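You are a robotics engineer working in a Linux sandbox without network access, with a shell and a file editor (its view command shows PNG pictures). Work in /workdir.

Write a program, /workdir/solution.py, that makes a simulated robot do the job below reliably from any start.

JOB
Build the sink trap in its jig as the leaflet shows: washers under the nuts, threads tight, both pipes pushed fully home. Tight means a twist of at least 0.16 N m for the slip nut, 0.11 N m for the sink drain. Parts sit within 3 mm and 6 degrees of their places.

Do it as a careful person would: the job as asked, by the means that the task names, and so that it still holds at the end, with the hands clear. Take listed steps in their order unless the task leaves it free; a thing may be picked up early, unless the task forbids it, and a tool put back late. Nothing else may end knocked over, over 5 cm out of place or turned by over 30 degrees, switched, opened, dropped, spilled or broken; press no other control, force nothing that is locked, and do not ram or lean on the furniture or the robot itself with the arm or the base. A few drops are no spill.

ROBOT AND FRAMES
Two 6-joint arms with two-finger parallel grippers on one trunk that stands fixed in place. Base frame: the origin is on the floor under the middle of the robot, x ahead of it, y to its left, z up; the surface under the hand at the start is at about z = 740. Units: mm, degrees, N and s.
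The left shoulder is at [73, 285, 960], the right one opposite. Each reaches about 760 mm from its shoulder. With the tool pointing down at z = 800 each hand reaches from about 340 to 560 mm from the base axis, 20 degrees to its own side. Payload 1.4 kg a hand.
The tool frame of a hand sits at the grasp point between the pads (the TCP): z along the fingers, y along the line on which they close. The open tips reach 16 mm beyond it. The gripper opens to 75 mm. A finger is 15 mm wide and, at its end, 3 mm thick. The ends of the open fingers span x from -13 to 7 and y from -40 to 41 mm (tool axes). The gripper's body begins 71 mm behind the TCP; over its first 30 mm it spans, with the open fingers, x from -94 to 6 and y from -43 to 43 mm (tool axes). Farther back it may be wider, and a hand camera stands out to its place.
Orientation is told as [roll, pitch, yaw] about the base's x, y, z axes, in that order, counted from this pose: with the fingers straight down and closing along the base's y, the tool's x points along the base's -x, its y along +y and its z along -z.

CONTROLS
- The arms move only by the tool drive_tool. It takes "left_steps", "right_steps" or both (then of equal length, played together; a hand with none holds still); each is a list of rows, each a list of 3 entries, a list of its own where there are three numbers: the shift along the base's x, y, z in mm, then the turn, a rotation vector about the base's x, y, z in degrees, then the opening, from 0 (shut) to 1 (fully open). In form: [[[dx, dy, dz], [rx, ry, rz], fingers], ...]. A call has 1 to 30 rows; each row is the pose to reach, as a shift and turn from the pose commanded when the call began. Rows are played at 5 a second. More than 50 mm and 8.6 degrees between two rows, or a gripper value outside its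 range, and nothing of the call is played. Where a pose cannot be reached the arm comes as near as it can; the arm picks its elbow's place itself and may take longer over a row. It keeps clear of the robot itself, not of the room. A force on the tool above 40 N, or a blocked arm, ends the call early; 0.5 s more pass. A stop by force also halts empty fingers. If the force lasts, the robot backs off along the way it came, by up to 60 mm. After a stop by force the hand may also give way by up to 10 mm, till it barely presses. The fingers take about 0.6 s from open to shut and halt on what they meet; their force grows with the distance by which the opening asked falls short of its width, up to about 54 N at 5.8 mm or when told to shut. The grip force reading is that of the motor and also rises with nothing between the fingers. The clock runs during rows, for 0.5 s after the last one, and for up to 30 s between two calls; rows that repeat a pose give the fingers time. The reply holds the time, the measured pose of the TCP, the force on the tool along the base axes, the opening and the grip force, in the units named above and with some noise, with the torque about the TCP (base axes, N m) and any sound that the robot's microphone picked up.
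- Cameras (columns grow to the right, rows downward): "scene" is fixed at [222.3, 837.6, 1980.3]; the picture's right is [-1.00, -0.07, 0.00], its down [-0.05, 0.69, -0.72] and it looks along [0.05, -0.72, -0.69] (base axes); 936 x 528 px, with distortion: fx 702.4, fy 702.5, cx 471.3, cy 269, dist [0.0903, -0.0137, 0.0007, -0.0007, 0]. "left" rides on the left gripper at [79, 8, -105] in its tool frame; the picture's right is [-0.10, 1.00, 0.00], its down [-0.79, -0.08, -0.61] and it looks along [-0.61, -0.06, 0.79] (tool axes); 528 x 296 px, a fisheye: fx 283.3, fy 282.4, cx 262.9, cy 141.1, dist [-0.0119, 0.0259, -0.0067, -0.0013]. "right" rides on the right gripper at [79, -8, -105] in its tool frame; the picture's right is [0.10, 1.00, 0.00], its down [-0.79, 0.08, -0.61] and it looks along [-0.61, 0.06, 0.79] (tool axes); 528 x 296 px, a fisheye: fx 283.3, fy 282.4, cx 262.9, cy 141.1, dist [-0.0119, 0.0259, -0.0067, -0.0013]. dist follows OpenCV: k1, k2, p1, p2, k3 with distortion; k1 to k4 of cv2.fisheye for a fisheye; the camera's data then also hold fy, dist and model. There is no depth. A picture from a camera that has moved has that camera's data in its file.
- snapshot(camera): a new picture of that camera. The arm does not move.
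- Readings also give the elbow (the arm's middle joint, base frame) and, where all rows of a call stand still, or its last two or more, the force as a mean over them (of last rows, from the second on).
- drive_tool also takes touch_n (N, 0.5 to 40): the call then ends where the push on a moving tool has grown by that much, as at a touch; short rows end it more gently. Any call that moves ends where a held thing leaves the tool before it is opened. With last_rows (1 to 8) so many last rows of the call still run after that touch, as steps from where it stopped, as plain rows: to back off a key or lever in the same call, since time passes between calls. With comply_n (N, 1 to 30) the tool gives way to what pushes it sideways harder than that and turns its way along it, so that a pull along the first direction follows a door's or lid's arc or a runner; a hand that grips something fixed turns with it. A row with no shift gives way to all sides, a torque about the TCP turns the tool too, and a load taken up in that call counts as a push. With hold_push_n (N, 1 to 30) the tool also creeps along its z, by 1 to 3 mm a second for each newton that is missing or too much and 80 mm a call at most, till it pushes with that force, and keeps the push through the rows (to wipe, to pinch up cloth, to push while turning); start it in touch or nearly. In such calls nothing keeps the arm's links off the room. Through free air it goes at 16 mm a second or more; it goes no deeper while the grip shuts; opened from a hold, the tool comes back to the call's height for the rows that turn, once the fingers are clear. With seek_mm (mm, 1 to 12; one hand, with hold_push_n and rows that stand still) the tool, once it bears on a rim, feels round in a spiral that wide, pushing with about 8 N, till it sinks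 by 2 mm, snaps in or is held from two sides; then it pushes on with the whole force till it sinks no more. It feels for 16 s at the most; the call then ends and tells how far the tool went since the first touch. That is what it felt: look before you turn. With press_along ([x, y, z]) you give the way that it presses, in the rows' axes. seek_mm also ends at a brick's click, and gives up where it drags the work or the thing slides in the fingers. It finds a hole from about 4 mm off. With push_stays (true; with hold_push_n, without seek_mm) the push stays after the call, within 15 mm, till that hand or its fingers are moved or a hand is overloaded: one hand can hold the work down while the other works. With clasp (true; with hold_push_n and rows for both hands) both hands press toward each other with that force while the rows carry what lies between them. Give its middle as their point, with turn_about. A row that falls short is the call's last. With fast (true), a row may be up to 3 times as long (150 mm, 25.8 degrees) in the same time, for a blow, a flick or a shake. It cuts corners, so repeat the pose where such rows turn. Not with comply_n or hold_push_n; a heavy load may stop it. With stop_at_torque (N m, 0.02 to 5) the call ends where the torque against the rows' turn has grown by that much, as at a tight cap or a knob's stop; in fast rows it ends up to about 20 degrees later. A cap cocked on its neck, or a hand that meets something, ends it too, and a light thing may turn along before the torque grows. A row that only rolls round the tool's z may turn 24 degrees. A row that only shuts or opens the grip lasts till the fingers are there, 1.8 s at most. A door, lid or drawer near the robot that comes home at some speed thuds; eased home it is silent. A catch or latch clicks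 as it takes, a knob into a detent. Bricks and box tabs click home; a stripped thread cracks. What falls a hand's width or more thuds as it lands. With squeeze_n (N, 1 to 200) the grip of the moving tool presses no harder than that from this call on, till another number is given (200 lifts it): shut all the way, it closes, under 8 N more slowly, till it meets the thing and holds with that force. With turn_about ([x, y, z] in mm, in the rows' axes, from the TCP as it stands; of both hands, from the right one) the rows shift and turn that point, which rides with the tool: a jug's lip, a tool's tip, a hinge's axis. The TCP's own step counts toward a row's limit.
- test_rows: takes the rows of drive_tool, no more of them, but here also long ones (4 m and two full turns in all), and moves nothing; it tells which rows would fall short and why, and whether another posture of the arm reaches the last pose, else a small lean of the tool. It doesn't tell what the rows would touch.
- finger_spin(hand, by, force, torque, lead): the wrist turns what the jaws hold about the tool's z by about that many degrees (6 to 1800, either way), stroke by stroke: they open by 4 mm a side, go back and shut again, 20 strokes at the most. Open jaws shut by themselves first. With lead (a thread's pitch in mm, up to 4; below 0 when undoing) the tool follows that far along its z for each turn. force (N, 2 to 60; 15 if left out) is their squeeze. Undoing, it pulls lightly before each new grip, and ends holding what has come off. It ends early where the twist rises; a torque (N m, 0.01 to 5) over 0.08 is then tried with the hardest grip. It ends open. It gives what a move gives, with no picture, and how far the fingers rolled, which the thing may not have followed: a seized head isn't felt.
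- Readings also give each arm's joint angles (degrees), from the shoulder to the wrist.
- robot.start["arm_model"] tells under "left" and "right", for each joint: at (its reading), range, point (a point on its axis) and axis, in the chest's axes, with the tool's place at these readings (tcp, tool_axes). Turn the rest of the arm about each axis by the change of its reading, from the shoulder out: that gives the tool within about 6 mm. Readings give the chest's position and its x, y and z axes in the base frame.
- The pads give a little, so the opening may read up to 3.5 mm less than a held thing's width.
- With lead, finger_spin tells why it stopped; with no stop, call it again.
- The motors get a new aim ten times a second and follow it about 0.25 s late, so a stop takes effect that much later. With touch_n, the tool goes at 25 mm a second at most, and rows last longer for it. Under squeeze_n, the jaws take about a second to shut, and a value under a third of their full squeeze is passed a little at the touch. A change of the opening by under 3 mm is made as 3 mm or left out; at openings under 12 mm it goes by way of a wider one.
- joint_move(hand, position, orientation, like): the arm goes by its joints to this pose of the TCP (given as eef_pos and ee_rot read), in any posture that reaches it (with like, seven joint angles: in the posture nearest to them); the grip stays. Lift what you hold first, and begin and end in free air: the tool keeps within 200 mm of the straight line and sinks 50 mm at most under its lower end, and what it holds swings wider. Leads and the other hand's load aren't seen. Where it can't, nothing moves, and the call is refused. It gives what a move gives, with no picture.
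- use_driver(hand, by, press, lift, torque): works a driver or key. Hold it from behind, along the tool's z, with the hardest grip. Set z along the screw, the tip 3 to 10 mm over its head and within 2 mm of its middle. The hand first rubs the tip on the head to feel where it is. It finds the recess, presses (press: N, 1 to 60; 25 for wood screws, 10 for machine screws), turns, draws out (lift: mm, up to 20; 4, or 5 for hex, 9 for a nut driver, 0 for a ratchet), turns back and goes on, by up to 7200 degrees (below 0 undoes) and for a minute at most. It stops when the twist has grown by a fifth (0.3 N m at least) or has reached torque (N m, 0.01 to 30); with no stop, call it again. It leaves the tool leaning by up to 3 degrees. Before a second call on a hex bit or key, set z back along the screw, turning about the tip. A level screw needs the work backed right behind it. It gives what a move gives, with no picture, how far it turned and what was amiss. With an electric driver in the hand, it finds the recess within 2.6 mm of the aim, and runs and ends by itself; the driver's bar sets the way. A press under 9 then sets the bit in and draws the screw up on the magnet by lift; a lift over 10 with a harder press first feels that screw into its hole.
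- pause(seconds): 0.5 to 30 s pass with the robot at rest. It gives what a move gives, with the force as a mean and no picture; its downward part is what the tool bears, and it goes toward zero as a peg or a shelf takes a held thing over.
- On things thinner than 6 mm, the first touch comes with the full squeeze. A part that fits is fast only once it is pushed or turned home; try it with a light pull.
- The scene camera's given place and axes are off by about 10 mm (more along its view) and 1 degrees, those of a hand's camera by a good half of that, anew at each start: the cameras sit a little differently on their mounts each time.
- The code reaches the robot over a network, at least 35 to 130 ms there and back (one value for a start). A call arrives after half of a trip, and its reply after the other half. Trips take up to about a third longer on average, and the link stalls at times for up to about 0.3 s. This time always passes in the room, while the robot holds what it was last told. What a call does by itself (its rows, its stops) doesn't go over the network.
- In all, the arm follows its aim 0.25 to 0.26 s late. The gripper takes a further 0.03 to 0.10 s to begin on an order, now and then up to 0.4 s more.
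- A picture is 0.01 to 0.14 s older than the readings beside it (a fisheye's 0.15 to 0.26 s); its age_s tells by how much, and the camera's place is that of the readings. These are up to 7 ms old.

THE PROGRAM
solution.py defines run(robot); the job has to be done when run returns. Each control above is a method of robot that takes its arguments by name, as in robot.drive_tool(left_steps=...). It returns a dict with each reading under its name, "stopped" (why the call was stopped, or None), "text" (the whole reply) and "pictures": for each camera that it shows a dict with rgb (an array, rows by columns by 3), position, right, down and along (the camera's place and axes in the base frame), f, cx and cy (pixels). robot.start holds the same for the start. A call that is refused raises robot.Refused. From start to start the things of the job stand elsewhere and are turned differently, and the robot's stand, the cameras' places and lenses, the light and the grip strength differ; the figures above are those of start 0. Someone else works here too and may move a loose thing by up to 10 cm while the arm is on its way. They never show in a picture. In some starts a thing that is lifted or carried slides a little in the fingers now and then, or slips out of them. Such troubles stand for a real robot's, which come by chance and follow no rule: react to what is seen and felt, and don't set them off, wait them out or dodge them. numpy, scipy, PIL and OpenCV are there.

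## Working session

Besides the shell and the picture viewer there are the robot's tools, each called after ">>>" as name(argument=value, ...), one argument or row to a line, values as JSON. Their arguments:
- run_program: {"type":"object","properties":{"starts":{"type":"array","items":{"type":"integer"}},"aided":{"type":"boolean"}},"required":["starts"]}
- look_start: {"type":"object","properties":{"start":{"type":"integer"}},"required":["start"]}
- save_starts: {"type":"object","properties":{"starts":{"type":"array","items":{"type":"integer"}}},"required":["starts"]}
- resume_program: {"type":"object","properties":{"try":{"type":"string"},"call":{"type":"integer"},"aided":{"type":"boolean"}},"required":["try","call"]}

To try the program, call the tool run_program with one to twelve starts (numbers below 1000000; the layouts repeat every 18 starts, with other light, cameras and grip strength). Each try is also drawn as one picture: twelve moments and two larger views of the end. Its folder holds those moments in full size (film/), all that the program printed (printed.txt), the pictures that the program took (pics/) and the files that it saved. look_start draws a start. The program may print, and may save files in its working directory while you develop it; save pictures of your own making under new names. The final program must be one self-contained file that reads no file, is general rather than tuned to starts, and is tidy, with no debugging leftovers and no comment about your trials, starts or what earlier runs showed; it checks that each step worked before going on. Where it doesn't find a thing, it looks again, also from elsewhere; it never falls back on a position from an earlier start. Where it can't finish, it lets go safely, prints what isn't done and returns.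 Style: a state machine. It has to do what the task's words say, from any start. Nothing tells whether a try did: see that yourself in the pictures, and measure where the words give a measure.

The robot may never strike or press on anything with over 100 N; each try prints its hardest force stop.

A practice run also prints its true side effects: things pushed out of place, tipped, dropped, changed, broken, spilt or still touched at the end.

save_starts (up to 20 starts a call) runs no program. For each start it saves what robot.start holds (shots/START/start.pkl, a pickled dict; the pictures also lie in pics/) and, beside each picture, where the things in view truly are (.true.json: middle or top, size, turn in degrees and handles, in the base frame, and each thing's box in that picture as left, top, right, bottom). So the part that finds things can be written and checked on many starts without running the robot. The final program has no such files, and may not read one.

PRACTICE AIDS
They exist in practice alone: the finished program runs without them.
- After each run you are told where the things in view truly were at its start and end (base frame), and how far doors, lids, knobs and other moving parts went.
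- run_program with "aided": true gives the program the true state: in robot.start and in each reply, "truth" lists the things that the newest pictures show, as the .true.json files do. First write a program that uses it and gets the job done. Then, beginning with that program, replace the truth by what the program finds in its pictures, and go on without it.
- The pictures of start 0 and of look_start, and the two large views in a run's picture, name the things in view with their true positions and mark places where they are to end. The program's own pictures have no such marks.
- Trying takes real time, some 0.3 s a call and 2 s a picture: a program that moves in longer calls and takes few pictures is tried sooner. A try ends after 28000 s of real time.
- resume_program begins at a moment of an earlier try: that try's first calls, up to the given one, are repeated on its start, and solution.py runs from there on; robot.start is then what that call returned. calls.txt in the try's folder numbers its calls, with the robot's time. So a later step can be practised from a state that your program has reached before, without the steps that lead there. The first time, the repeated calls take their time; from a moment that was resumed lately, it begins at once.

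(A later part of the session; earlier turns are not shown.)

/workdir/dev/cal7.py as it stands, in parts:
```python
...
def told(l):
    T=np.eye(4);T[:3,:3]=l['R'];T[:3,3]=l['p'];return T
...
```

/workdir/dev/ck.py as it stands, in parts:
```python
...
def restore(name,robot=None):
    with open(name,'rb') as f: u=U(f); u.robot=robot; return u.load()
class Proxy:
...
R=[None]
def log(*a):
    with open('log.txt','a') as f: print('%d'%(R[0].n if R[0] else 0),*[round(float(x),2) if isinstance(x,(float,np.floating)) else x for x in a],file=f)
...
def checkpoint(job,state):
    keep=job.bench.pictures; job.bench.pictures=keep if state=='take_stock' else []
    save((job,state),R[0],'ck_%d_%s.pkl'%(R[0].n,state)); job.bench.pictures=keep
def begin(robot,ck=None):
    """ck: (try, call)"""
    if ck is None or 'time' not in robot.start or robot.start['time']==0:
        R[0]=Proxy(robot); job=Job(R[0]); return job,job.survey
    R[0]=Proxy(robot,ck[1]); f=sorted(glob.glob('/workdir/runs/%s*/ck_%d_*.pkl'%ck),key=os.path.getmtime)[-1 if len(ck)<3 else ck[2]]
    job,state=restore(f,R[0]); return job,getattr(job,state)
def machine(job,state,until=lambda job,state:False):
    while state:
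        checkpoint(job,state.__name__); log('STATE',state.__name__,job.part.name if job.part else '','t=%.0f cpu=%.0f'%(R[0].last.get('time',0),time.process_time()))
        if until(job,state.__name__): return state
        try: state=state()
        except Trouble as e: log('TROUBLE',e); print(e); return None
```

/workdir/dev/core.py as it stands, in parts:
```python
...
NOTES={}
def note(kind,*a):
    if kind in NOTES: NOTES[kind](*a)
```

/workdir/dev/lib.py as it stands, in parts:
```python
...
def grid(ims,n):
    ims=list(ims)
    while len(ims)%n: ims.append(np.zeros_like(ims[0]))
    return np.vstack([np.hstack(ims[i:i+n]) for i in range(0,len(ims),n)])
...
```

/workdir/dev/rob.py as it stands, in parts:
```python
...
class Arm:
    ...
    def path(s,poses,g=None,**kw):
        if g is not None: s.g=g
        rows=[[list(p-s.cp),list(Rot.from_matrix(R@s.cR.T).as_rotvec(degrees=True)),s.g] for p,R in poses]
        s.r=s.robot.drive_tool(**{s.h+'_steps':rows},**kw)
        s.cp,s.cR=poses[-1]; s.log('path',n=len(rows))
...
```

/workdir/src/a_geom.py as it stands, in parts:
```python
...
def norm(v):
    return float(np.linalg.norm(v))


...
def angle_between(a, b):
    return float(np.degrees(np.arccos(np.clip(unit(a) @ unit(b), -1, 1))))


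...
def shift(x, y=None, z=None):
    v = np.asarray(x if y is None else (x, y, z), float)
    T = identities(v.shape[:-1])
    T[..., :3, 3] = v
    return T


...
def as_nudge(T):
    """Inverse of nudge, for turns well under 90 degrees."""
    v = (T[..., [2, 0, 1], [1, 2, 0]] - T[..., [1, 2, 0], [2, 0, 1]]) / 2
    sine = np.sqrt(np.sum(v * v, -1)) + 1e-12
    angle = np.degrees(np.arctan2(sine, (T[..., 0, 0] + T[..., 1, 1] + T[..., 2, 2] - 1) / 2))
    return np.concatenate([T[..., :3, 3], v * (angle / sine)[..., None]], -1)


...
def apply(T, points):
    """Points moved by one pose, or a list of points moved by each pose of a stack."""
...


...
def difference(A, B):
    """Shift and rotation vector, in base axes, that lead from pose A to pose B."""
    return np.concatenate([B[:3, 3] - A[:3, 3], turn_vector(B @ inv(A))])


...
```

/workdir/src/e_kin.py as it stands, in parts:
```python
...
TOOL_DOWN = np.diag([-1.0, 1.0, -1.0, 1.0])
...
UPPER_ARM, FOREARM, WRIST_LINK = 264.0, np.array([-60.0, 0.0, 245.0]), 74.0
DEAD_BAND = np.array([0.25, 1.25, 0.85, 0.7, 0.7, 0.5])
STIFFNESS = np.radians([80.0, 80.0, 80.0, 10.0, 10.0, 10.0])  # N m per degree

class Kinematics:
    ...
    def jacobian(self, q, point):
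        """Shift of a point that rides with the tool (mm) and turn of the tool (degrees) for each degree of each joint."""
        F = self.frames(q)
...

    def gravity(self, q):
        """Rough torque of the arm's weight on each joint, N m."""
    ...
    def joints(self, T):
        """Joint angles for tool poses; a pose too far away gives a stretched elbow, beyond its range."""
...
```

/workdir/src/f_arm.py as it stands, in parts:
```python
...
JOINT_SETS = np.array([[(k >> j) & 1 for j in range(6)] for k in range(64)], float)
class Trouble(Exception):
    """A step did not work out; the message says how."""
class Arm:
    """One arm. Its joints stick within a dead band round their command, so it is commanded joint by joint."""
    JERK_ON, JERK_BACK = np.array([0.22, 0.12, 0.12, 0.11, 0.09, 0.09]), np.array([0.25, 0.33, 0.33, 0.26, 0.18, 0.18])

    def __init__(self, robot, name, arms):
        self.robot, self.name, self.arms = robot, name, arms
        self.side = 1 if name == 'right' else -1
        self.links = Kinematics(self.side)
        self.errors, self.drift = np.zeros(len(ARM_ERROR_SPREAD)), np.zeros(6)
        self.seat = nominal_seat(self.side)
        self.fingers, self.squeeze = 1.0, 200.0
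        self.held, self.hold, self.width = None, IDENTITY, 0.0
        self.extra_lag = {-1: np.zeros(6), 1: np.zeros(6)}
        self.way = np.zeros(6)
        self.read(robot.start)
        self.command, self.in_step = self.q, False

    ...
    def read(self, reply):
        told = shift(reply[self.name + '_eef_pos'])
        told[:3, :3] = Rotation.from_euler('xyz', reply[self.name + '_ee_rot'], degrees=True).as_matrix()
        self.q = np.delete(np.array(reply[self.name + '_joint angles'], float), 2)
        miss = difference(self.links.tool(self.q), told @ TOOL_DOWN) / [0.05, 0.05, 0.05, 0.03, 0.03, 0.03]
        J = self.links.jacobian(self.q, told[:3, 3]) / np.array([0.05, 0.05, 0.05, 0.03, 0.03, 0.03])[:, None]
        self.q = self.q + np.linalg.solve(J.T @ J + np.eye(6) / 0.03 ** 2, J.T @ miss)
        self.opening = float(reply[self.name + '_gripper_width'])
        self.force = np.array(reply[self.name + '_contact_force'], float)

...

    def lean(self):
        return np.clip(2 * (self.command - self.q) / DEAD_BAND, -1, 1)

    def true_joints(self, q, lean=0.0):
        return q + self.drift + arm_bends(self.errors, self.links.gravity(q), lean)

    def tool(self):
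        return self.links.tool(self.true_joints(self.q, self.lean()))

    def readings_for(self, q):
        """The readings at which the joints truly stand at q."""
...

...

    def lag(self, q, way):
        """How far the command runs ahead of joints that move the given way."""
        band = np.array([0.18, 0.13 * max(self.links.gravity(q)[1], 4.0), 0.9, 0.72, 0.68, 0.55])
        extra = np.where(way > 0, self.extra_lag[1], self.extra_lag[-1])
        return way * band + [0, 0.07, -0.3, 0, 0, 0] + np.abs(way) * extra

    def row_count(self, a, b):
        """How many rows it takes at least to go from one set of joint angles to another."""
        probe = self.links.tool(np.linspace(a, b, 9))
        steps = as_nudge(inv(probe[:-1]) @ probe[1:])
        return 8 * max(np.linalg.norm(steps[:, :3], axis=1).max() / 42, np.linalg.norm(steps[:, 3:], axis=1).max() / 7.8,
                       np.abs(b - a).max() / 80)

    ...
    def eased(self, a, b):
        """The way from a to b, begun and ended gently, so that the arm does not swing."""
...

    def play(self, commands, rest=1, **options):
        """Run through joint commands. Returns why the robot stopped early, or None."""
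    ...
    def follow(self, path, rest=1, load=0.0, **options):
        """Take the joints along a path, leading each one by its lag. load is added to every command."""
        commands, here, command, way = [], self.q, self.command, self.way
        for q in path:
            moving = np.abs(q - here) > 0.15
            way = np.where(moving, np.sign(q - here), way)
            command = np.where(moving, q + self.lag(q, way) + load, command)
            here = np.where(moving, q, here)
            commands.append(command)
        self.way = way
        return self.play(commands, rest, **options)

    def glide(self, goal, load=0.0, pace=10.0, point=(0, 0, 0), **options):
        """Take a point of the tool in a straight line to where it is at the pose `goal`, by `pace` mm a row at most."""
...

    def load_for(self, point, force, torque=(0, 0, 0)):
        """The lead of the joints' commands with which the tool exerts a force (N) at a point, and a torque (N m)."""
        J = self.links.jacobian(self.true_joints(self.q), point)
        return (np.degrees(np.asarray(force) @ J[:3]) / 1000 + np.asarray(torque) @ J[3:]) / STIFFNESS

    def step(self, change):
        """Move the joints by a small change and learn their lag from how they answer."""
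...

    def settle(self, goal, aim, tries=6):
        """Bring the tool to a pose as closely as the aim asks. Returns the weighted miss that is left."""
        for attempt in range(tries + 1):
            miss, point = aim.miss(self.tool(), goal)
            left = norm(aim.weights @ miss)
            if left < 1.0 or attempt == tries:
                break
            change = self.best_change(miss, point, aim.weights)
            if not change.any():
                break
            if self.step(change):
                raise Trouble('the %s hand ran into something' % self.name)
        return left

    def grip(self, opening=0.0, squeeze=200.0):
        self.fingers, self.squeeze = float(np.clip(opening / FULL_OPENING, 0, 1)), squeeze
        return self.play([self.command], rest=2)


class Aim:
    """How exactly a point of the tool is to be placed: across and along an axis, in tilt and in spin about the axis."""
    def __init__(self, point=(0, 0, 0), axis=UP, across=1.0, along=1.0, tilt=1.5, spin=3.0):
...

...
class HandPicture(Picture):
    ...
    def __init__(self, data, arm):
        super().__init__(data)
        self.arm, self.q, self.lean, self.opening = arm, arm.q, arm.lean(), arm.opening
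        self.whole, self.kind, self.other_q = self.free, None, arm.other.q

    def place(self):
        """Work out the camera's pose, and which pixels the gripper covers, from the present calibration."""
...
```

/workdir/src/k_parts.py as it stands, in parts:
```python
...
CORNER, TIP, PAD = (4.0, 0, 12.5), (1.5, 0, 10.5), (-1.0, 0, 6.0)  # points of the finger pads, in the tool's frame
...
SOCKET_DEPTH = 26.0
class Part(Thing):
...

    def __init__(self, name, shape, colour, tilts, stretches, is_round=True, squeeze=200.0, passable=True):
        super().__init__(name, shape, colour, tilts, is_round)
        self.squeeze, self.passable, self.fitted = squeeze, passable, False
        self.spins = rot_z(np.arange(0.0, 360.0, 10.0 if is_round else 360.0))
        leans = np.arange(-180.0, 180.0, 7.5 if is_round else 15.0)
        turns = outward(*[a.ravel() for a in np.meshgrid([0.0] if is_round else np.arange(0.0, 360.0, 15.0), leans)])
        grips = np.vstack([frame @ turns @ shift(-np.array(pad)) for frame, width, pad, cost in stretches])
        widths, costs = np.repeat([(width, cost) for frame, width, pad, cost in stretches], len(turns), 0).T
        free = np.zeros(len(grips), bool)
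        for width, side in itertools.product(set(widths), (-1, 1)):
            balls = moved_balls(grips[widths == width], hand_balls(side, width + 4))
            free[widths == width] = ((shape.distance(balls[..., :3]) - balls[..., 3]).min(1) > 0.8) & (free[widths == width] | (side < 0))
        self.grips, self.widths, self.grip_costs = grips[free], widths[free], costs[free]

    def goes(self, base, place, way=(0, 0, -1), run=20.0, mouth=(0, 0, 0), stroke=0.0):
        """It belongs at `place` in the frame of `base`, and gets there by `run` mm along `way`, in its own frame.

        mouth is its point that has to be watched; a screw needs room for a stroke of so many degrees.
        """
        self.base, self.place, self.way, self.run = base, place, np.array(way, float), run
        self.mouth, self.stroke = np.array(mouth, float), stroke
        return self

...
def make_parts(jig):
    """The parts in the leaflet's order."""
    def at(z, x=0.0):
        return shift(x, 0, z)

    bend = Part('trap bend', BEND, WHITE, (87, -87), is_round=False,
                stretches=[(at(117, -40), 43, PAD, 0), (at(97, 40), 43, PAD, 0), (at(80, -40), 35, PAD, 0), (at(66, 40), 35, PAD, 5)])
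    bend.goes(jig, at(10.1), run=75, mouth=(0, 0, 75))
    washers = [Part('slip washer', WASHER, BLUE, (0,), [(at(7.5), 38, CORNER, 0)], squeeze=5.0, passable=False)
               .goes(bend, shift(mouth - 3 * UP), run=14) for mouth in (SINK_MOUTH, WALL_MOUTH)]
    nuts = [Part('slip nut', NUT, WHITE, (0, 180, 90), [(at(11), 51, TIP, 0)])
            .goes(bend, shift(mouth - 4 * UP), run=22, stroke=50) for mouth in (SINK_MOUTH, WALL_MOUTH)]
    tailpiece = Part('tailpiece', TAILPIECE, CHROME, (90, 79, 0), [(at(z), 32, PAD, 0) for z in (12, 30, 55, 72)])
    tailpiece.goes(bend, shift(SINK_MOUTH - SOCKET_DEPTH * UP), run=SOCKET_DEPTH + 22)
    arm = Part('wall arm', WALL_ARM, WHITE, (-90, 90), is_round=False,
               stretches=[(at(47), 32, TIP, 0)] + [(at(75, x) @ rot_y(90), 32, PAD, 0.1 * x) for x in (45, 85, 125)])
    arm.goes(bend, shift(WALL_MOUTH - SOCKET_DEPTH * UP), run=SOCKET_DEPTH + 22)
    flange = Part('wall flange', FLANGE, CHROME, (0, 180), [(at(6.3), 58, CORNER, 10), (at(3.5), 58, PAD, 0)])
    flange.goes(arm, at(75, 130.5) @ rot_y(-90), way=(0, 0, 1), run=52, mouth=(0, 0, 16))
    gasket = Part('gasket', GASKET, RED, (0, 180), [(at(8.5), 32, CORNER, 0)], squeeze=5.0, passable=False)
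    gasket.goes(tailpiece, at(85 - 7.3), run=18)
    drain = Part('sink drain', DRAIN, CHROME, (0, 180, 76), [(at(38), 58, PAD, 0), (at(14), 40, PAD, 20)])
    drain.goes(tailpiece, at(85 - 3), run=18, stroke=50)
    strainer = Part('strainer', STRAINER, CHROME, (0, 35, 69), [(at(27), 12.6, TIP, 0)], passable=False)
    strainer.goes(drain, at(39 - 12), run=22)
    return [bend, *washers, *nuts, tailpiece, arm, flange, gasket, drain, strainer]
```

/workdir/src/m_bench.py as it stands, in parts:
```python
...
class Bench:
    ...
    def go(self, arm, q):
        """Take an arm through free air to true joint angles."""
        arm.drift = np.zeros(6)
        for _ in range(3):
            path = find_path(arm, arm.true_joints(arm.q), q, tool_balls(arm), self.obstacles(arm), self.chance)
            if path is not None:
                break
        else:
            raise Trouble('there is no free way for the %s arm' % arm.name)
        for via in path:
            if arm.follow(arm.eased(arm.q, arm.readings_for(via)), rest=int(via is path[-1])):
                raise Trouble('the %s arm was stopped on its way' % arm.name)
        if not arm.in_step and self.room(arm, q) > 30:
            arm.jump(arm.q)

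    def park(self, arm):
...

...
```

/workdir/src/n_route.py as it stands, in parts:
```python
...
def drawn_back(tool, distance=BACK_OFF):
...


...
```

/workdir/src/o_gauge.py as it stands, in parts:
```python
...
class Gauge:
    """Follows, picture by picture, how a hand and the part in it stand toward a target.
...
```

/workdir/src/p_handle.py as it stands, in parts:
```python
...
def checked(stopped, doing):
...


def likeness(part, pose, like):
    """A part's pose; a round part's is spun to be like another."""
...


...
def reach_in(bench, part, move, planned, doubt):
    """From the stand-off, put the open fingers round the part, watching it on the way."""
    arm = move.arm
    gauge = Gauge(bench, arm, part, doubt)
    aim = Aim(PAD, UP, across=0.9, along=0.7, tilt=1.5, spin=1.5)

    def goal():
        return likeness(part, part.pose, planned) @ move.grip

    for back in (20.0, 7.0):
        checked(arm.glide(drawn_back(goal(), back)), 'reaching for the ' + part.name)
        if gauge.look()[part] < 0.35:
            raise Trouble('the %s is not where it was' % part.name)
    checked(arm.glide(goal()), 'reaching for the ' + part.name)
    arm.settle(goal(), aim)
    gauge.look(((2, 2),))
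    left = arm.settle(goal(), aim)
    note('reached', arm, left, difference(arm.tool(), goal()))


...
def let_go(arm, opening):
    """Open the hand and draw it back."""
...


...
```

```bash
cd /workdir; cat > solution.py <<'E'
import sys; sys.path.insert(0,'/workdir/dev')
from ck import *
def run(robot):
    job,state=begin(robot,('018_start2',161))
    b=job.bench; a=job.move.arm; T=shift(-60,-20,105)@job.move.tool
    b.go(a,a.links.joints(T)); log(a.q,a.links.gravity(a.q))
    off=np.array([0,-.4,-.5,-.6,0,0]); band=np.array([.2,1.4,.9,.72,.6,.55]); D=[]
    a.play([a.q+off])
    for j in range(6):
        out=[]
        for ex in (0,.2,.4,.6,.8,1.1,1.5):
            for s in (1,-1,-1,1):
                q=a.q; c=q+off; p=c.copy(); p[j]+=s*(band[j]+ex); a.play([p,c],rest=0); d=a.q-q; D.append((j,ex,s,q,d)); out.append(d)
        o=np.array(out); log('j',j+1,'others max',np.abs(np.delete(o,j,1)).max(0).round(2)); log('\n',o[:,j].reshape(-1,4).T.round(2))
    pickle.dump(D,open('D.pkl','wb'))
E
```

```text
(no output)
```

>>> resume_program(
  try="018_start2",
  call=161,
)

```text
start 2: the program ran to its end; ended at 521 s after 171 calls; force stops 0; side effects: tr bend is still touched; picture: runs/021_start2/film.png
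truly, at the start (base frame, mm): trap bend middle [585.0, 273.0, 760.0], turned -93.0 degrees; slip washer middle [383.0, -86.0, 767.0], turned -103.0 degrees; slip washer middle [367.0, -154.0, 767.0], turned -103.0 degrees; wall flange middle [596.0, 476.0, 748.0], turned -172.0 degrees; tailpiece gasket middle [351.0, -222.0, 767.0], turned -103.0 degrees; drain strainer middle [622.0, 54.0, 757.0], turned 138.0 degrees; slip nut middle [485.0, 388.0, 750.0], turned -85.0 degrees; slip nut middle [417.0, 575.0, 750.0], turned -92.0 degrees; chrome tailpiece middle [421.0, -256.0, 770.0], turned 168.0 degrees; wall arm middle [493.0, -395.0, 756.0], turned -5.0 degrees; sink drain middle [724.0, 393.0, 759.0], turned 127.0 degrees; peg board middle [400.0, -167.0, 757.0], turned -103.0 degrees
truly, at the end (base frame, mm): trap bend middle [466.0, 86.0, 975.0], turned -88.0 degrees; slip washer middle [383.0, -86.0, 767.0], turned -103.0 degrees; wall flange middle [596.0, 476.0, 748.0], turned -172.0 degrees; tailpiece gasket middle [351.0, -222.0, 767.0], turned -103.0 degrees; drain strainer middle [622.0, 54.0, 757.0], turned 138.0 degrees; slip nut middle [485.0, 388.0, 750.0], turned -85.0 degrees; slip nut middle [417.0, 575.0, 750.0], turned -92.0 degrees; chrome tailpiece middle [421.0, -256.0, 770.0], turned 168.0 degrees; wall arm middle [493.0, -395.0, 756.0], turned -5.0 degrees; sink drain middle [724.0, 393.0, 759.0], turned 127.0 degrees; peg board middle [400.0, -167.0, 757.0], turned -103.0 degrees; trap leaflet middle [807.0, -9.0, 873.0], turned -92.0 degrees
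```

```bash
cd /workdir; cat runs/021*/log.txt
```

```text
163 [40.01 35.19 66.43 51.22 95.7   8.1 ] [ 0.   10.18  5.56  0.62 -0.04  0.  ]
192 j 1 others max [0.03 0.06 0.06 0.1  0.04]
192 
 [[ 0.01  0.01  0.02  0.01  0.08  0.23  0.55]
 [ 0.02  0.   -0.02  0.01  0.08 -0.12 -0.3 ]
 [-0.01 -0.    0.01 -0.02  0.03 -0.01 -0.27]
 [-0.01  0.13 -0.06  0.02  0.12  0.35  0.49]]
220 j 2 others max [0.09 0.43 0.08 0.05 0.05]
220 
 [[ 0.01  0.01  0.07 -0.01  0.01  0.18  0.55]
 [-0.01 -0.02 -0.   -0.02  0.01 -0.01 -0.06]
 [ 0.02 -0.   -0.02  0.   -0.01  0.05 -0.04]
 [ 0.01  0.01  0.07 -0.    0.19  0.11  0.5 ]]
248 j 3 others max [0.09 0.08 0.15 0.09 0.03]
248 
 [[ 0.    0.    0.02 -0.05  0.    0.51 -0.39]
 [-0.23 -0.13  0.01 -0.9  -0.57 -0.21 -1.59]
 [-0.35 -0.05 -0.3  -0.03 -0.53 -0.27 -1.33]
 [-0.01  0.05  0.05  0.   -0.01  0.09 -0.05]]
276 j 4 others max [0.11 0.07 0.52 0.05 0.04]
276 
 [[ 0.    0.13  0.2   0.18  0.01  0.29  0.47]
 [-0.01 -0.04 -0.06 -0.01 -0.04  0.03 -0.07]
 [ 0.    0.06  0.   -0.01 -0.05  0.01 -0.3 ]
 [ 0.06  0.1   0.03  0.    0.1   0.54  0.64]]
304 j 5 others max [0.11 0.06 0.11 0.08 0.04]
304 
 [[ 0.03 -0.   -0.    0.16  0.19  0.3   0.45]
 [ 0.   -0.03 -0.1  -0.08 -0.03 -0.34 -0.67]
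 [-0.04 -0.06  0.    0.01  0.   -0.35 -0.35]
 [ 0.    0.1   0.04  0.2   0.15  0.45  0.56]]
332 j 6 others max [0.08 0.05 0.48 0.13 0.12]
332 
 [[ 0.01  0.01  0.01 -0.01  0.12  0.11  0.32]
 [-0.01 -0.02 -0.01 -0.01 -0.41 -0.4  -0.62]
 [-0.01 -0.01  0.01 -0.03 -0.21 -0.29 -0.4 ]
 [ 0.    0.    0.04  0.03  0.1   0.17  0.48]]
```

```bash
cd /workdir; python - <<'E'
p='src/f_arm.py'; s=open(p).read()
s=s.replace('''    JERK_ON, JERK_BACK = np.array([0.22, 0.12, 0.12, 0.11, 0.09, 0.09]), np.array([0.25, 0.33, 0.33, 0.26, 0.18, 0.18])
''','''    JERK = np.array([0.1, 0.15, 0.25, 0.12, 0.1, 0.1])
''')
s=s.replace('''        self.extra_lag = {-1: np.zeros(6), 1: np.zeros(6)}
''','''        self.bias, self.more_band, self.more_tap = np.array([0, 0.07, -0.2, 0, 0, 0]), np.zeros(6), np.zeros((2, 6))
''')
a=s.index('    def lag('); b=s.index('    def row_count')
s=s[:a]+'''    def band(self, q):
        """How far the command runs ahead of joints that move."""
        return np.array([0.18, 0.13 * max(self.links.gravity(q)[1], 4.0), 0.9, 0.72, 0.68, 0.55]) + self.more_band

    def balance(self, q):
        """The lead of the command that just bears the arm and what it holds."""
        if self.held is None:
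            return self.bias
        return self.bias + self.load_for(apply(self.links.tool(q) @ self.hold, self.held.shape.middle), self.held.weight * UP, q=q)

    def load_for(self, point, force, torque=(0, 0, 0), q=None):
        """The further lead with which the tool exerts a force (N) at a point, and a torque (N m)."""
        J = self.links.jacobian(self.q if q is None else q, point)
        return (np.degrees(np.asarray(force) @ J[:3]) / 1000 + np.asarray(torque) @ J[3:]) / STIFFNESS

    def learn_lag(self, slid):
        """Learn from joints that have just slid through free air."""
        surprise = slid * np.clip(self.command - self.q - self.balance(self.q) - self.way * self.band(self.q), -0.8, 0.8)
        note('lag', self, slid)
        self.bias = self.bias + 0.15 * surprise
        self.more_band = np.clip(self.more_band + 0.1 * self.way * surprise, -0.4, 0.8)

'''+s[b:]
s=s.replace("q + self.lag(q, way) + load","q + self.balance(q) + way * self.band(q) + load")
a=s.index('    def load_for(self, point, force, torque=(0, 0, 0)):'); b=s.index('    def settle')
s=s[:a]+'''    def tap(self, change, load=0.0):
        """Move joints a little by a short pull, after which none is left on the verge of slipping."""
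        before, way, size = self.q, np.sign(change), np.abs(change)
        side, level = (way > 0).astype(int), self.q + self.balance(self.q) + load
        pull = 1.4 * self.band(self.q) + 0.45 + self.more_tap[side, range(6)] + size + 0.5 * (1 - np.exp(-size / 0.7))
        stopped = self.play([level + way * pull, level + change], rest=0)
        moved = way * (self.q - before)
        lesson = np.where(moved < 0.06, 0.15 + 0.5 * np.minimum(size, 0.6), 0.6 * np.clip(size - moved, -0.8, 0.5))
        self.more_tap[side, range(6)] = np.clip(self.more_tap[side, range(6)] + np.abs(way) * lesson, -1.2, 1.5)
        self.way = np.zeros(6)
        note('tap', self, change, self.q - before)
        return stopped

    def best_change(self, miss, point, weights):
        """The joint changes expected to leave the least weighted miss, given that a joint that moves also jerks."""
        A, b = weights @ self.links.jacobian(self.true_joints(self.q), point), weights @ miss
        B, noise = A * JOINT_SETS[:, None], np.sum(A * A, 0)
        changes = np.linalg.solve(B.swapaxes(1, 2) @ B + np.diag(0.02 + 0.02 * noise), (b @ B)[..., None])[..., 0] * JOINT_SETS
        left = np.sum((changes @ A.T - b) ** 2, 1) + (0.6 * self.JERK ** 2 * JOINT_SETS + 0.05 * changes ** 2) @ noise
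        return changes[np.argmin(left)]

'''+s[b:]
s=s.replace("if self.step(change):","if self.tap(change):").replace("tries=6","tries=8")
open(p,'w').write(s)
p='src/m_bench.py'; s=open(p).read()
s=s.replace('''            if arm.follow(arm.eased(arm.q, arm.readings_for(via)), rest=int(via is path[-1])):
                raise Trouble('the %s arm was stopped on its way' % arm.name)
''','''            before = arm.q
            if arm.follow(arm.eased(arm.q, arm.readings_for(via)), rest=int(via is path[-1])):
                raise Trouble('the %s arm was stopped on its way' % arm.name)
        arm.learn_lag(np.abs(arm.q - before) > 3)
''')
open(p,'w').write(s)
p='src/k_parts.py'; s=open(p).read()
s=s.replace("def __init__(self, name, shape, colour, tilts, stretches, is_round=True,","def __init__(self, name, shape, colour, weight, tilts, stretches, is_round=True,")
s=s.replace("self.squeeze, self.passable, self.fitted = squeeze, passable, False","self.weight, self.squeeze, self.passable, self.fitted = weight, squeeze, passable, False")
for k,w in (("BEND, WHITE",0.8),("WASHER, BLUE",0.0),("NUT, WHITE",0.1),("TAILPIECE, CHROME",0.6),("WALL_ARM, WHITE",0.5),("FLANGE, CHROME",0.3),("GASKET, RED",0.0),("DRAIN, CHROME",0.6),("STRAINER, CHROME",0.2)):
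    s=s.replace(k+", ",k+", %.1f, "%w)
open(p,'w').write(s)
p='dev/ck.py'; s=open(p).read()
s=s.replace("job,state=restore(f,R[0]); return","job,state=restore(f,R[0]); refresh(job,robot); return")
s+='''
def refresh(job,robot):
    """bring a checkpoint up to the present code"""
    b=job.bench; new=Job(Proxy(robot)); nb=new.bench
    for o,n in [(job,new),(b,nb)]+list(zip(b.arms,nb.arms)):
        for k,v in n.__dict__.items(): o.__dict__.setdefault(k,v)
    m=dict(zip([nb.jig]+nb.parts,[b.jig]+b.parts))
    for o,n in zip(b.parts,nb.parts):
        for k,v in n.__dict__.items():
            if k not in ('pose','fitted') and not (k in KEEP and k in o.__dict__): o.__dict__[k]=m.get(v,v) if isinstance(v,Thing) else v
KEEP=('base','doubt','sure')
def n_lag(a,slid):
    with open('lag.txt','a') as f: print(a.side,a.held.weight if a.held else -1,*a.q.round(2),*(a.way*slid),*(a.command-a.q).round(2),file=f)
NOTES.update(lag=n_lag)
'''
open(p,'w').write(s)
E
cat > solution.py <<'E'
import sys; sys.path.insert(0,'/workdir/dev')
from ck import *
def run(robot):
    job,state=begin(robot,('018_start2',161))
    b=job.bench; a=job.move.arm; T=shift(-60,-20,105)@job.move.tool
    b.go(a,a.links.joints(T)); rng=np.random.default_rng(0); taps=[]
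    def tap(a,ch,got):
        taps.append(1)
        if k<3: log('   ask',ch.round(2),'got',got.round(2))
    NOTES['tap']=tap
    for k in range(16):
        G=shift(rng.normal(size=3)*8)@T; a.glide(G); d=difference(a.tool(),G).round(1); taps.clear()
        left=a.settle(G,Aim(PAD, UP, across=0.9, along=0.7, tilt=1.5, spin=1.5)); log(d,len(taps),'left',left,difference(a.tool(),G).round(1))
    log(a.more_tap)
E
```

```text
(no output)
```

>>> resume_program(
  try="018_start2",
  call=161,
)

```text
start 2: the program ran to its end; ended at 457 s after 96 calls; force stops 0; side effects: tr bend is still touched; picture: runs/022_start2/film.png
truly, at the start (base frame, mm): trap bend middle [585.0, 273.0, 760.0], turned -93.0 degrees; slip washer middle [383.0, -86.0, 767.0], turned -103.0 degrees; slip washer middle [367.0, -154.0, 767.0], turned -103.0 degrees; wall flange middle [596.0, 476.0, 748.0], turned -172.0 degrees; tailpiece gasket middle [351.0, -222.0, 767.0], turned -103.0 degrees; drain strainer middle [622.0, 54.0, 757.0], turned 138.0 degrees; slip nut middle [485.0, 388.0, 750.0], turned -85.0 degrees; slip nut middle [417.0, 575.0, 750.0], turned -92.0 degrees; chrome tailpiece middle [421.0, -256.0, 770.0], turned 168.0 degrees; wall arm middle [493.0, -395.0, 756.0], turned -5.0 degrees; sink drain middle [724.0, 393.0, 759.0], turned 127.0 degrees; peg board middle [400.0, -167.0, 757.0], turned -103.0 degrees
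truly, at the end (base frame, mm): trap bend middle [448.0, 68.0, 936.0], turned -90.0 degrees; slip washer middle [383.0, -86.0, 767.0], turned -103.0 degrees; wall flange middle [596.0, 476.0, 748.0], turned -172.0 degrees; tailpiece gasket middle [351.0, -222.0, 767.0], turned -103.0 degrees; drain strainer middle [622.0, 54.0, 757.0], turned 138.0 degrees; slip nut middle [485.0, 388.0, 750.0], turned -85.0 degrees; slip nut middle [417.0, 575.0, 750.0], turned -92.0 degrees; chrome tailpiece middle [421.0, -256.0, 770.0], turned 168.0 degrees; wall arm middle [493.0, -395.0, 756.0], turned -5.0 degrees; sink drain middle [724.0, 393.0, 759.0], turned 127.0 degrees; peg board middle [400.0, -167.0, 757.0], turned -103.0 degrees; trap leaflet middle [807.0, -9.0, 873.0], turned -92.0 degrees
```

```bash
cd /workdir; cat runs/022*/log.txt
```

```text
165    ask [ 0.    0.18  0.    0.41  0.   -0.19] got [ 0.08  0.07 -0.    0.45 -0.03 -0.5 ]
166    ask [0.   0.14 0.   0.   0.15 0.62] got [ 0.    0.52 -0.05  0.04  0.13  0.49]
167    ask [ 0.   -0.39  0.    0.   -0.19  0.15] got [ 0.05 -0.36  0.04 -0.09 -0.19  0.24]
168    ask [ 0.    0.    0.    0.    0.27 -0.21] got [-0.03  0.05 -0.02  0.01  0.42 -0.24]
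169    ask [ 0.    0.    0.    0.   -0.43  0.13] got [-0.02 -0.03  0.01  0.02 -0.73  0.22]
170    ask [ 0.    0.    0.    0.    0.26 -0.2 ] got [ 0.04  0.03 -0.06  0.04  0.48 -0.4 ]
170 [-1.2 -1.3 -2.1 -0.1  0.3  0.2] 6 left 0.58 [-0.   0.1  0.2  0.6 -0.1 -0.2]
172    ask [ 0.   -0.37  0.    0.    1.03 -0.1 ] got [ 0.2  -0.42 -0.09  0.02  0.99 -0.02]
173    ask [-0.24  0.14  0.    0.    0.   -0.06] got [-0.2   0.27  0.01 -0.01  0.   -0.08]
174    ask [ 0.   -0.15  0.    0.   -0.15  0.  ] got [ 0.1  -0.03 -0.    0.01 -0.35  0.  ]
175    ask [0.   0.   0.   0.   0.69 0.  ] got [-0.02  0.01  0.   -0.    0.77  0.04]
176    ask [ 0.    0.    0.    0.   -0.45  0.09] got [ 0.03  0.01  0.01 -0.02 -0.46  0.15]
177    ask [ 0.    0.    0.    0.    0.2  -0.13] got [ 0.07 -0.01 -0.    0.    0.09 -0.25]
178    ask [0.   0.   0.   0.   0.39 0.  ] got [-0.01  0.01 -0.03 -0.    0.39 -0.05]
179    ask [ 0.    0.    0.    0.   -0.22  0.19] got [-0.08 -0.01  0.01 -0.   -0.39  0.25]
179 [ 2.  -2.7  3.3  0.3 -0.5 -0.3] 8 left 1.59 [-0.7  0.1  0.8  0.8  0.3  0.4]
181    ask [0.   0.15 0.   0.   0.16 0.  ] got [-0.03  0.52  0.   -0.04  0.2  -0.04]
182    ask [ 0.   -0.49  0.    0.   -0.3   0.15] got [ 0.08 -0.15  0.01  0.03 -0.3   0.36]
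183    ask [ 0.   -0.34  0.    0.    0.56 -0.27] got [ 0.05 -0.31  0.07 -0.11  0.67 -0.09]
183 [ 0.1 -0.6 -1.3  0.   0.2 -0.1] 3 left 0.67 [-0.1 -0.2  0.4  0.4  0.3  0.3]
188 [-1.8  1.3  2.5  0.2 -0.3  0.2] 4 left 0.51 [ 0.1  0.3  0.2 -0.2 -0.4 -0.2]
193 [-1.5  0.9  2.8  0.3 -0.2 -0.2] 4 left 0.63 [-0.   0.1  0.2 -0.4 -0.6 -0.2]
197 [ 1.6 -3.2 -0.6 -0.2  0.1 -0.3] 3 left 0.86 [ 0.  -0.7 -0.1 -0.4 -0.2 -0.1]
205 [-4.2  1.7 -0.4 -0.3  0.2 -0. ] 7 left 0.64 [ 0.2 -0.4  0.3  0.2  0.   0. ]
211 [ 1.9 -1.8  5.   0.2 -0.6 -0.3] 5 left 1.16 [ 0.5  0.1 -0.6  0.6  0.5  0.2]
219 [-0.5  4.4  1.3  0.3 -0.4  0.3] 7 left 0.88 [-0.2 -0.6  0.3  0.3  0.5 -0. ]
228 [-1.5  1.8  3.5  0.4 -0.2  0.1] 8 left 1.85 [-0.1  1.5 -0.5 -0.2 -0.3 -0. ]
230 [-0.7  1.7 -0.6  0.   0.  -0. ] 1 left 0.76 [ 0.   0.5 -0.2 -0.5 -0.3  0.2]
234 [ 0.9 -3.3 -0.3 -0.2  0.3 -0.1] 3 left 0.88 [ 0.1 -0.6 -0.1  0.7  0.7  0.1]
242 [-1.8 -0.6  2.8  0.4 -0.1 -0.1] 7 left 0.99 [ 0.4  0.1 -0.6  0.  -0.4  0.1]
246 [ 0.7 -3.5 -0.4 -0.5  0.  -0.4] 3 left 0.44 [ 0.  -0.  -0.1  0.4  0.3  0.4]
248 [-0.5  1.5  0.2  0.3 -0.1 -0.2] 1 left 0.93 [-0.5  0.2  0.5 -0.2 -0.3  0.1]
257 [-3.2 -1.2  2.  -0.2  0.2 -0. ] 8 left 1.11 [-0.4 -0.3  0.7 -0.1 -0.3 -0.1]
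257 [[ 0.02  0.3   0.   -0.4  -0.42 -0.16]
 [-0.06 -0.04  0.   -0.03 -0.19 -0.06]]
```

```bash
cd /workdir; python - <<'E'
p='src/f_arm.py'; s=open(p).read()
s=s.replace('''        self.way = np.zeros(6)
        self.read(robot.start)
''','''        self.way, self.lean, self.q = np.zeros(6), np.zeros(6), None
        self.read(robot.start)
''')
a=s.index("        self.q = np.delete("); b=s.index("        self.opening = float(")
s=s[:a]+'''        q, noise = np.delete(np.array(reply[self.name + '_joint angles'], float), 2), np.repeat([0.05, 0.03], 3)
        miss, J = difference(self.links.tool(q), told @ TOOL_DOWN) / noise, self.links.jacobian(q, told[:3, 3]) / noise[:, None]
        q += np.linalg.solve(J.T @ J + np.eye(6) / 0.03 ** 2, J.T @ miss)
        if self.q is not None:
            self.lean = np.clip(self.lean + (q - self.q) / 0.2, -1, 1)
        self.q = q
'''+s[b:]
s=s.replace('''    def lean(self):
        return np.clip(2 * (self.command - self.q) / DEAD_BAND, -1, 1)

''','').replace('self.lean()','self.lean').replace('arm.lean()','arm.lean')
s=s.replace('''    def grip(self''','''    def press(self, goal, point, force, torque=(0, 0, 0), rows=3):
        """Command a pose of the tool, and on top of it a force at a point and a torque, all built up evenly."""
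        q = self.links.joints(goal) - self.true_joints(self.q, self.lean) + self.q
        load = self.load_for(point, force, torque)
        self.way = np.clip((q + load - self.q) / 0.5, -1, 1)
        command = q + self.balance(q) + load + 0.7 * self.way * self.band(q)
        return self.play(np.linspace(self.command, command, rows + 1)[1:])

    def relax(self, rows=2):
        """Stop pressing."""
        self.way = np.zeros(6)
        return self.play(np.linspace(self.command, self.q + self.balance(self.q), rows + 1)[1:], rest=0)

    def grip(self''')
open(p,'w').write(s)
p='src/e_kin.py'; s=open(p).read()
s=s.replace("DEAD_BAND = np.array([0.25, 1.25, 0.85, 0.7, 0.7, 0.5])\n","")
open(p,'w').write(s)
p='src/p_handle.py'; s=open(p).read()
a=s.index("    for back in (20.0, 7.0):"); b=s.index("    note('reached'")
s=s[:a]+'''    play = (move.opening - move.width) / 2
    for back in (22.0, 8.0):
        checked(arm.glide(drawn_back(goal(), back)), 'reaching for the ' + part.name)
        arm.settle(drawn_back(goal(), back), Aim(PAD, arm.tool()[:3, 2], across=0.4 * play, along=4.0, tilt=3.0))
        if gauge.look()[part] < 0.35:
            raise Trouble('the %s is not where it was' % part.name)
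    arm.settle(goal(), aim)
    gauge.look(((2, 2),))
    left = arm.settle(goal(), aim)
'''+s[b:]
s=s.replace("aim = Aim(PAD, UP, across=0.9, along=0.7, tilt=1.5, spin=1.5)","aim = Aim(PAD, UP, across=1.6 * part.leeway, along=part.leeway, tilt=2.0, spin=2.0)")
open(p,'w').write(s)
p='src/k_parts.py'; s=open(p).read()
s=s.replace("        self.spins =","        self.leeway = 1.6 if passable else 0.8\n        self.spins =")
s=s.replace("run=20.0, mouth=(0, 0, 0), stroke=0.0):","entry=10.0, mouth=(0, 0, 0), stroke=0.0):")
s=s.replace("and gets there by `run` mm along `way`, in its own frame.","and goes in for `entry` mm along `way`, in its own frame.")
s=s.replace("self.base, self.place, self.way, self.run = base, place, np.array(way, float), run","self.base, self.place, self.way, self.entry, self.run = base, place, np.array(way, float), entry, entry + 14.0")
s=s.replace("run=75, mouth","entry=60, mouth").replace("UP), run=14)","UP), entry=3)").replace("run=22, stroke=50","entry=11, stroke=50").replace("run=SOCKET_DEPTH + 22","entry=SOCKET_DEPTH + 16")
s=s.replace("run=52","entry=40.5").replace("7.3), run=18","7.3), entry=7.3").replace("run=18, stroke","entry=7, stroke").replace("12), run=22","12), entry=12")
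open(p,'w').write(s)
E
cat > src/q_mate.py <<'E'


# ---------------------------------------------------------------- fitting a part

class Mating:
    """A hand that brings the part in it to its place. Depths count along the way in, and are zero at home."""

    def __init__(self, bench, part, move):
        self.bench, self.part, self.move, self.arm = bench, part, move, move.arm
        self.like = move.tool @ inv(move.grip)
        self.gauge = Gauge(bench, self.arm, part.base, 0.1 * SEATED if part.base is bench.jig else SEATED)

    def home(self):
        return likeness(self.part, self.part.goal(), self.like)

    def way(self):
        return self.home()[:3, :3] @ self.part.way

    def pose(self):
        return self.arm.tool() @ self.arm.hold

    def mouth(self):
        return apply(self.pose(), self.part.mouth)

    def offset(self):
        """The part's depth, how far it is off to the side, and its tilt."""
        off, way = self.mouth() - apply(self.home(), self.part.mouth), self.way()
        return off @ way, norm(np.cross(off, way)), angle_between(self.pose()[:3, :3] @ self.part.way, way)

    def tool_at(self, depth):
        return shift(depth * self.way()) @ self.home() @ inv(self.arm.hold)

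    def hover(self, depth, across, along):
        part = self.part
        aim = Aim(apply(self.arm.hold, part.mouth), self.way(), across, along, tilt=1.5, spin=8.0 if part.is_round else 1.5)
        return self.arm.settle(self.tool_at(depth), aim)

    def look(self, stages=((3, 2), (2, 2))):
        support = self.gauge.look(stages)
        note('mate', self, 'look')
        if support[self.part] < 0.3:
            raise Trouble('the %s has slipped' % self.part.name)

    def line_up(self, across=0.5):
        """Bring the part to just short of where it goes in."""
        bench, arm, part = self.bench, self.arm, self.part
        bench.park(arm.other)
        bench.go(arm, arm.links.joints(self.tool_at(-part.run)))
        self.look(((8, 5, 3), (3, 2)))
        self.hover(-part.entry - 7, 1.2, 2.5)
        self.look()
        for _ in range(3):
            self.hover(-part.entry - 2.5, across, 1.5)
            self.look(((2, 2),))
            if self.offset()[1] < 1.3 * across:
                break

    def push(self, depth, force):
        stopped = self.arm.press(self.tool_at(depth), self.mouth(), force * self.way())
        note('mate', self, 'push %.1f %.0f' % (depth, force))
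        return stopped
E
cat >> dev/ck.py <<'E'
def n_mate(m,what):
    a=m.arm; log('  ',what,'depth %.1f side %.1f tilt %.1f'%m.offset(),'F',a.force.round(0),'w %.1f'%a.opening)
NOTES.update(mate=n_mate)
def fit_state(part):
    return as_nudge(inv(likeness(part,part.goal(),part.pose))@part.pose).round(1)
E
cat > solution.py <<'E'
import sys; sys.path.insert(0,'/workdir/dev')
from ck import *
def run(robot):
    job,state=begin(robot,('018_start2',161))
    b=job.bench; a=job.move.arm; part=job.part
    m=Mating(b,part,job.move); m.line_up(0.8)
    for d in (-40,-20,-5):
        a.glide(m.tool_at(d),pace=5); m.look()
    for F in (0,5,10): m.push(1,F)
    m.look(); a.relax(); m.look()
    part.pose=m.pose(); part.fitted=True
    let_go(a,job.move.opening); g=Gauge(b,a,part,3*SEATED); g.look(); log(fit_state(part))
    machine(job,job.choose,lambda j,s:s=='place')
    a=job.move.arm; part=job.part
    m=Mating(b,part,job.move); m.line_up()
    checkpoint(job,'place')
E
```

```text
(no output)
```

>>> resume_program(
  try="018_start2",
  call=161,
)

```text
start 2: the program ran to its end; ended at 440 s after 71 calls; force stops 0; side effects: tr washer0 is still touched; picture: runs/023_start2/film.png
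truly, at the start (base frame, mm): trap bend middle [585.0, 273.0, 760.0], turned -93.0 degrees; slip washer middle [383.0, -86.0, 767.0], turned -103.0 degrees; slip washer middle [367.0, -154.0, 767.0], turned -103.0 degrees; wall flange middle [596.0, 476.0, 748.0], turned -172.0 degrees; tailpiece gasket middle [351.0, -222.0, 767.0], turned -103.0 degrees; drain strainer middle [622.0, 54.0, 757.0], turned 138.0 degrees; slip nut middle [485.0, 388.0, 750.0], turned -85.0 degrees; slip nut middle [417.0, 575.0, 750.0], turned -92.0 degrees; chrome tailpiece middle [421.0, -256.0, 770.0], turned 168.0 degrees; wall arm middle [493.0, -395.0, 756.0], turned -5.0 degrees; sink drain middle [724.0, 393.0, 759.0], turned 127.0 degrees; peg board middle [400.0, -167.0, 757.0], turned -103.0 degrees
truly, at the end (base frame, mm): trap bend middle [510.0, 75.0, 817.0], turned -90.0 degrees; slip washer middle [508.0, 116.0, 889.0], turned -71.0 degrees; slip washer middle [367.0, -154.0, 767.0], turned -103.0 degrees; wall flange middle [596.0, 476.0, 748.0], turned -172.0 degrees; tailpiece gasket middle [351.0, -222.0, 767.0], turned -103.0 degrees; drain strainer middle [622.0, 54.0, 757.0], turned 138.0 degrees; slip nut middle [485.0, 388.0, 750.0], turned -85.0 degrees; slip nut middle [417.0, 575.0, 750.0], turned -92.0 degrees; chrome tailpiece middle [421.0, -256.0, 770.0], turned -50.0 degrees; wall arm middle [493.0, -395.0, 756.0], turned -5.0 degrees; sink drain middle [724.0, 393.0, 759.0], turned 127.0 degrees; trap leaflet middle [807.0, -9.0, 873.0], turned -92.0 degrees; peg board middle [400.0, -167.0, 757.0], turned -103.0 degrees
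```

```bash
cd /workdir; cat runs/023*/log.txt
```

```text
164   gauge r jig 0.92/208 bend 0.91/339 drift [ 0.1 -0.  -0.  -0.2  0.  -0.1] tgt [-0. -0.  0.  0.  0. -0.] hold [ 0.6 -0.  -0.8  0.1 -0.1  0.2]
164    look depth -75.0 side 4.5 tilt 0.4 F [-6. -5. -4.] w 42.0
168   gauge r jig 0.85/236 bend 0.88/341 drift [ 0.1  0.   0.   0.1 -0.  -0. ] tgt [ 0. -0.  0.  0.  0.  0.] hold [ 0.1  0.  -0.2  0.1  0.   0. ]
168    look depth -65.3 side 1.4 tilt 1.0 F [-2. -2. -2.] w 42.0
177   gauge r jig 0.86/225 bend 0.90/341 drift [-0.1 -0.  -0.  -0.   0.1 -0.1] tgt [-0.  0. -0. -0. -0. -0.] hold [ 0.   0.  -0.1  0.1 -0.   0. ]
177    look depth -68.5 side 1.4 tilt 1.2 F [-2. -2. -2.] w 42.0
182   gauge r jig 0.85/250 bend 0.89/340 drift [ 0.   0.   0.  -0.  -0.1  0.1] tgt [ 0. -0.  0. -0.  0.  0.] hold [ 0.  -0.  -0.1  0.   0.   0. ]
182    look depth -61.1 side 0.7 tilt 1.4 F [-1. -0. -1.] w 42.0
184   gauge r jig 0.90/389 bend 0.89/332 drift [ 0.   0.  -0.  -0.1  0.1 -0. ] tgt [ 0. -0.  0. -0.  0.  0.] hold [ 0.  -0.   0.1 -0.   0.   0. ]
184    look depth -35.6 side 2.0 tilt 0.4 F [ 7.  5. -1.] w 42.0
186   gauge r jig 0.91/501 bend 0.89/306 drift [-0.  -0.   0.  -0.   0.1 -0. ] tgt [ 0.  0.  0. -0.  0.  0.] hold [ 0.1 -0.  -0.1  0.   0.   0. ]
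186    look depth -17.5 side 0.8 tilt 0.4 F [ 5.  4. -1.] w 42.0
188   gauge r jig 0.91/540 bend 0.87/297 drift [-0.  -0.1  0.  -0.   0.  -0. ] tgt [ 0.  0. -0. -0.  0. -0.] hold [ 0.  -0.  -0.1  0.  -0.   0. ]
188    look depth -9.3 side 0.8 tilt 0.3 F [5. 4. 0.] w 42.0
189    push 1.0 0 depth -4.1 side 1.2 tilt 0.2 F [-1. -1.  1.] w 42.0
190    push 1.0 5 depth -0.2 side 1.6 tilt 0.5 F [-3. -1.  7.] w 42.0
191    push 1.0 10 depth 1.2 side 2.8 tilt 0.8 F [ 1.  1. 12.] w 42.0
192   gauge r jig 0.38/577 bend 0.85/267 drift [ 0.   0.  -0.  -0.  -0.   0.1] tgt [-0. -0.  0.  0. -0.  0.] hold [ 0.1 -0.  -0.1  0.  -0.   0. ]
192    look depth 1.5 side 2.7 tilt 0.8 F [ 1.  1. 12.] w 42.0
194   gauge r jig 0.91/574 bend 0.86/281 drift [-0.1 -0.1  0.   0.  -0.1 -0. ] tgt [ 0.  0. -0. -0.  0. -0.] hold [ 0.1 -0.  -0.1  0.  -0.  -0. ]
194    look depth -1.6 side 0.9 tilt 0.3 F [-0. -1.  2.] w 42.0
197   gauge r jig 0.90/478 bend 0.83/299 drift [ 0.  -0.   0.1  0.1 -0.1  0. ] tgt [-0.1 -0.1  0.1 -0.  -0.1  0.1]
197 [ 0.8 -0.7  1.6  0.2 -0.3 -0.1]
197 STATE choose trap bend t=392 cpu=3
197 STATE plan slip washer t=392 cpu=3
197 PLAN slip washer pick l z15 t22 j3=77 o22 | place l z15 t22 j3=70 o22
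197 STATE handle slip washer t=392 cpu=3
203   spotted slip washer 0.69 [-1.6 -1.   9.2 -0.8 -0.2  1.4]
205   gauge l washer 0.76/169 drift [ 0.  0.  0. -0. -0.  0.] tgt [-0.1  0.4  0.1 -0.   0.  -0. ]
207   gauge l washer 0.76/181 drift [ 0.  0.  0.  0. -0.  0.] tgt [ 0.3 -0.3  0.   0.  -0.1  0. ]
213   gauge l washer 0.39/189 drift [ 0. -0. -0. -0. -0.  0.] tgt [ 0.   0.3 -0.1  0.3  0.2 -0. ]
213   reached 0.87 [-0.2  0.7 -0.1  1.   0.3 -0. ]
214   closed 36.5 38 8.1
216   gauge l washer 0.64/162 drift [-0. -0. -0. -0. -0. -0.] hold [ 2.5 -0.   1.9  0.1  0.1 -0. ]
216 STATE plan slip washer t=422 cpu=3
216 PLAN slip washer place l z18 t23 j3=71 o22
216 STATE place slip washer t=422 cpu=3
219   gauge l jig 0.91/236 bend 0.84/405 washer 0.65/166 drift [ 0.1  0.   0.  -0.3  0.1 -0. ] tgt [ 0.3  1.   0.4  0.  -0.1  0.2] hold [ 0.  -0.1 -0.1  0.1  0.6 -0. ]
219    look depth -15.0 side 3.6 tilt 0.5 F [-1. -1.  1.] w 36.5
225   gauge l jig 0.91/259 bend 0.80/416 washer 0.64/166 drift [-0.1 -0.1 -0.   0.  -0.  -0. ] tgt [-0.2  0.2  0.2  0.1 -0.1  0.1] hold [-0.  0. -0. -0. -0.  0.]
225    look depth -10.3 side 1.0 tilt 1.3 F [ 1. -0.  0.] w 36.5
232   gauge l jig 0.95/281 bend 0.79/389 washer 0.63/166 drift [0.  0.1 0.1 0.1 0.  0. ] tgt [-0.1  0.1  0.   0.  -0.1 -0. ] hold [ 0.  -0.  -0.1 -0.   0.1  0. ]
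232    look depth -4.5 side 0.5 tilt 2.4 F [-4.  2. -2.] w 36.5
```

```bash
cd /workdir; cat > dev/g.py <<'E'
import sys,glob,cv2,numpy as np
from lib import grid
d=glob.glob(f'/workdir/runs/{sys.argv[1]}*')[0]; ims=[]
for n in sys.argv[2:]:
    im=cv2.imread(f'{d}/g/{n}.jpg'); im=im[60:-110,130:-130] if len(sys.argv)>3 else im; im=np.ascontiguousarray(im); cv2.putText(im,n,(5,25),0,.8,(0,255,255),2); ims.append(im)
cv2.imwrite('/workdir/dev/v.png',grid(ims,min(len(ims),2 if len(ims)<5 else 3)))
E
cd dev; python g.py 023 207 213 216 232
```

```text
(no output)
```

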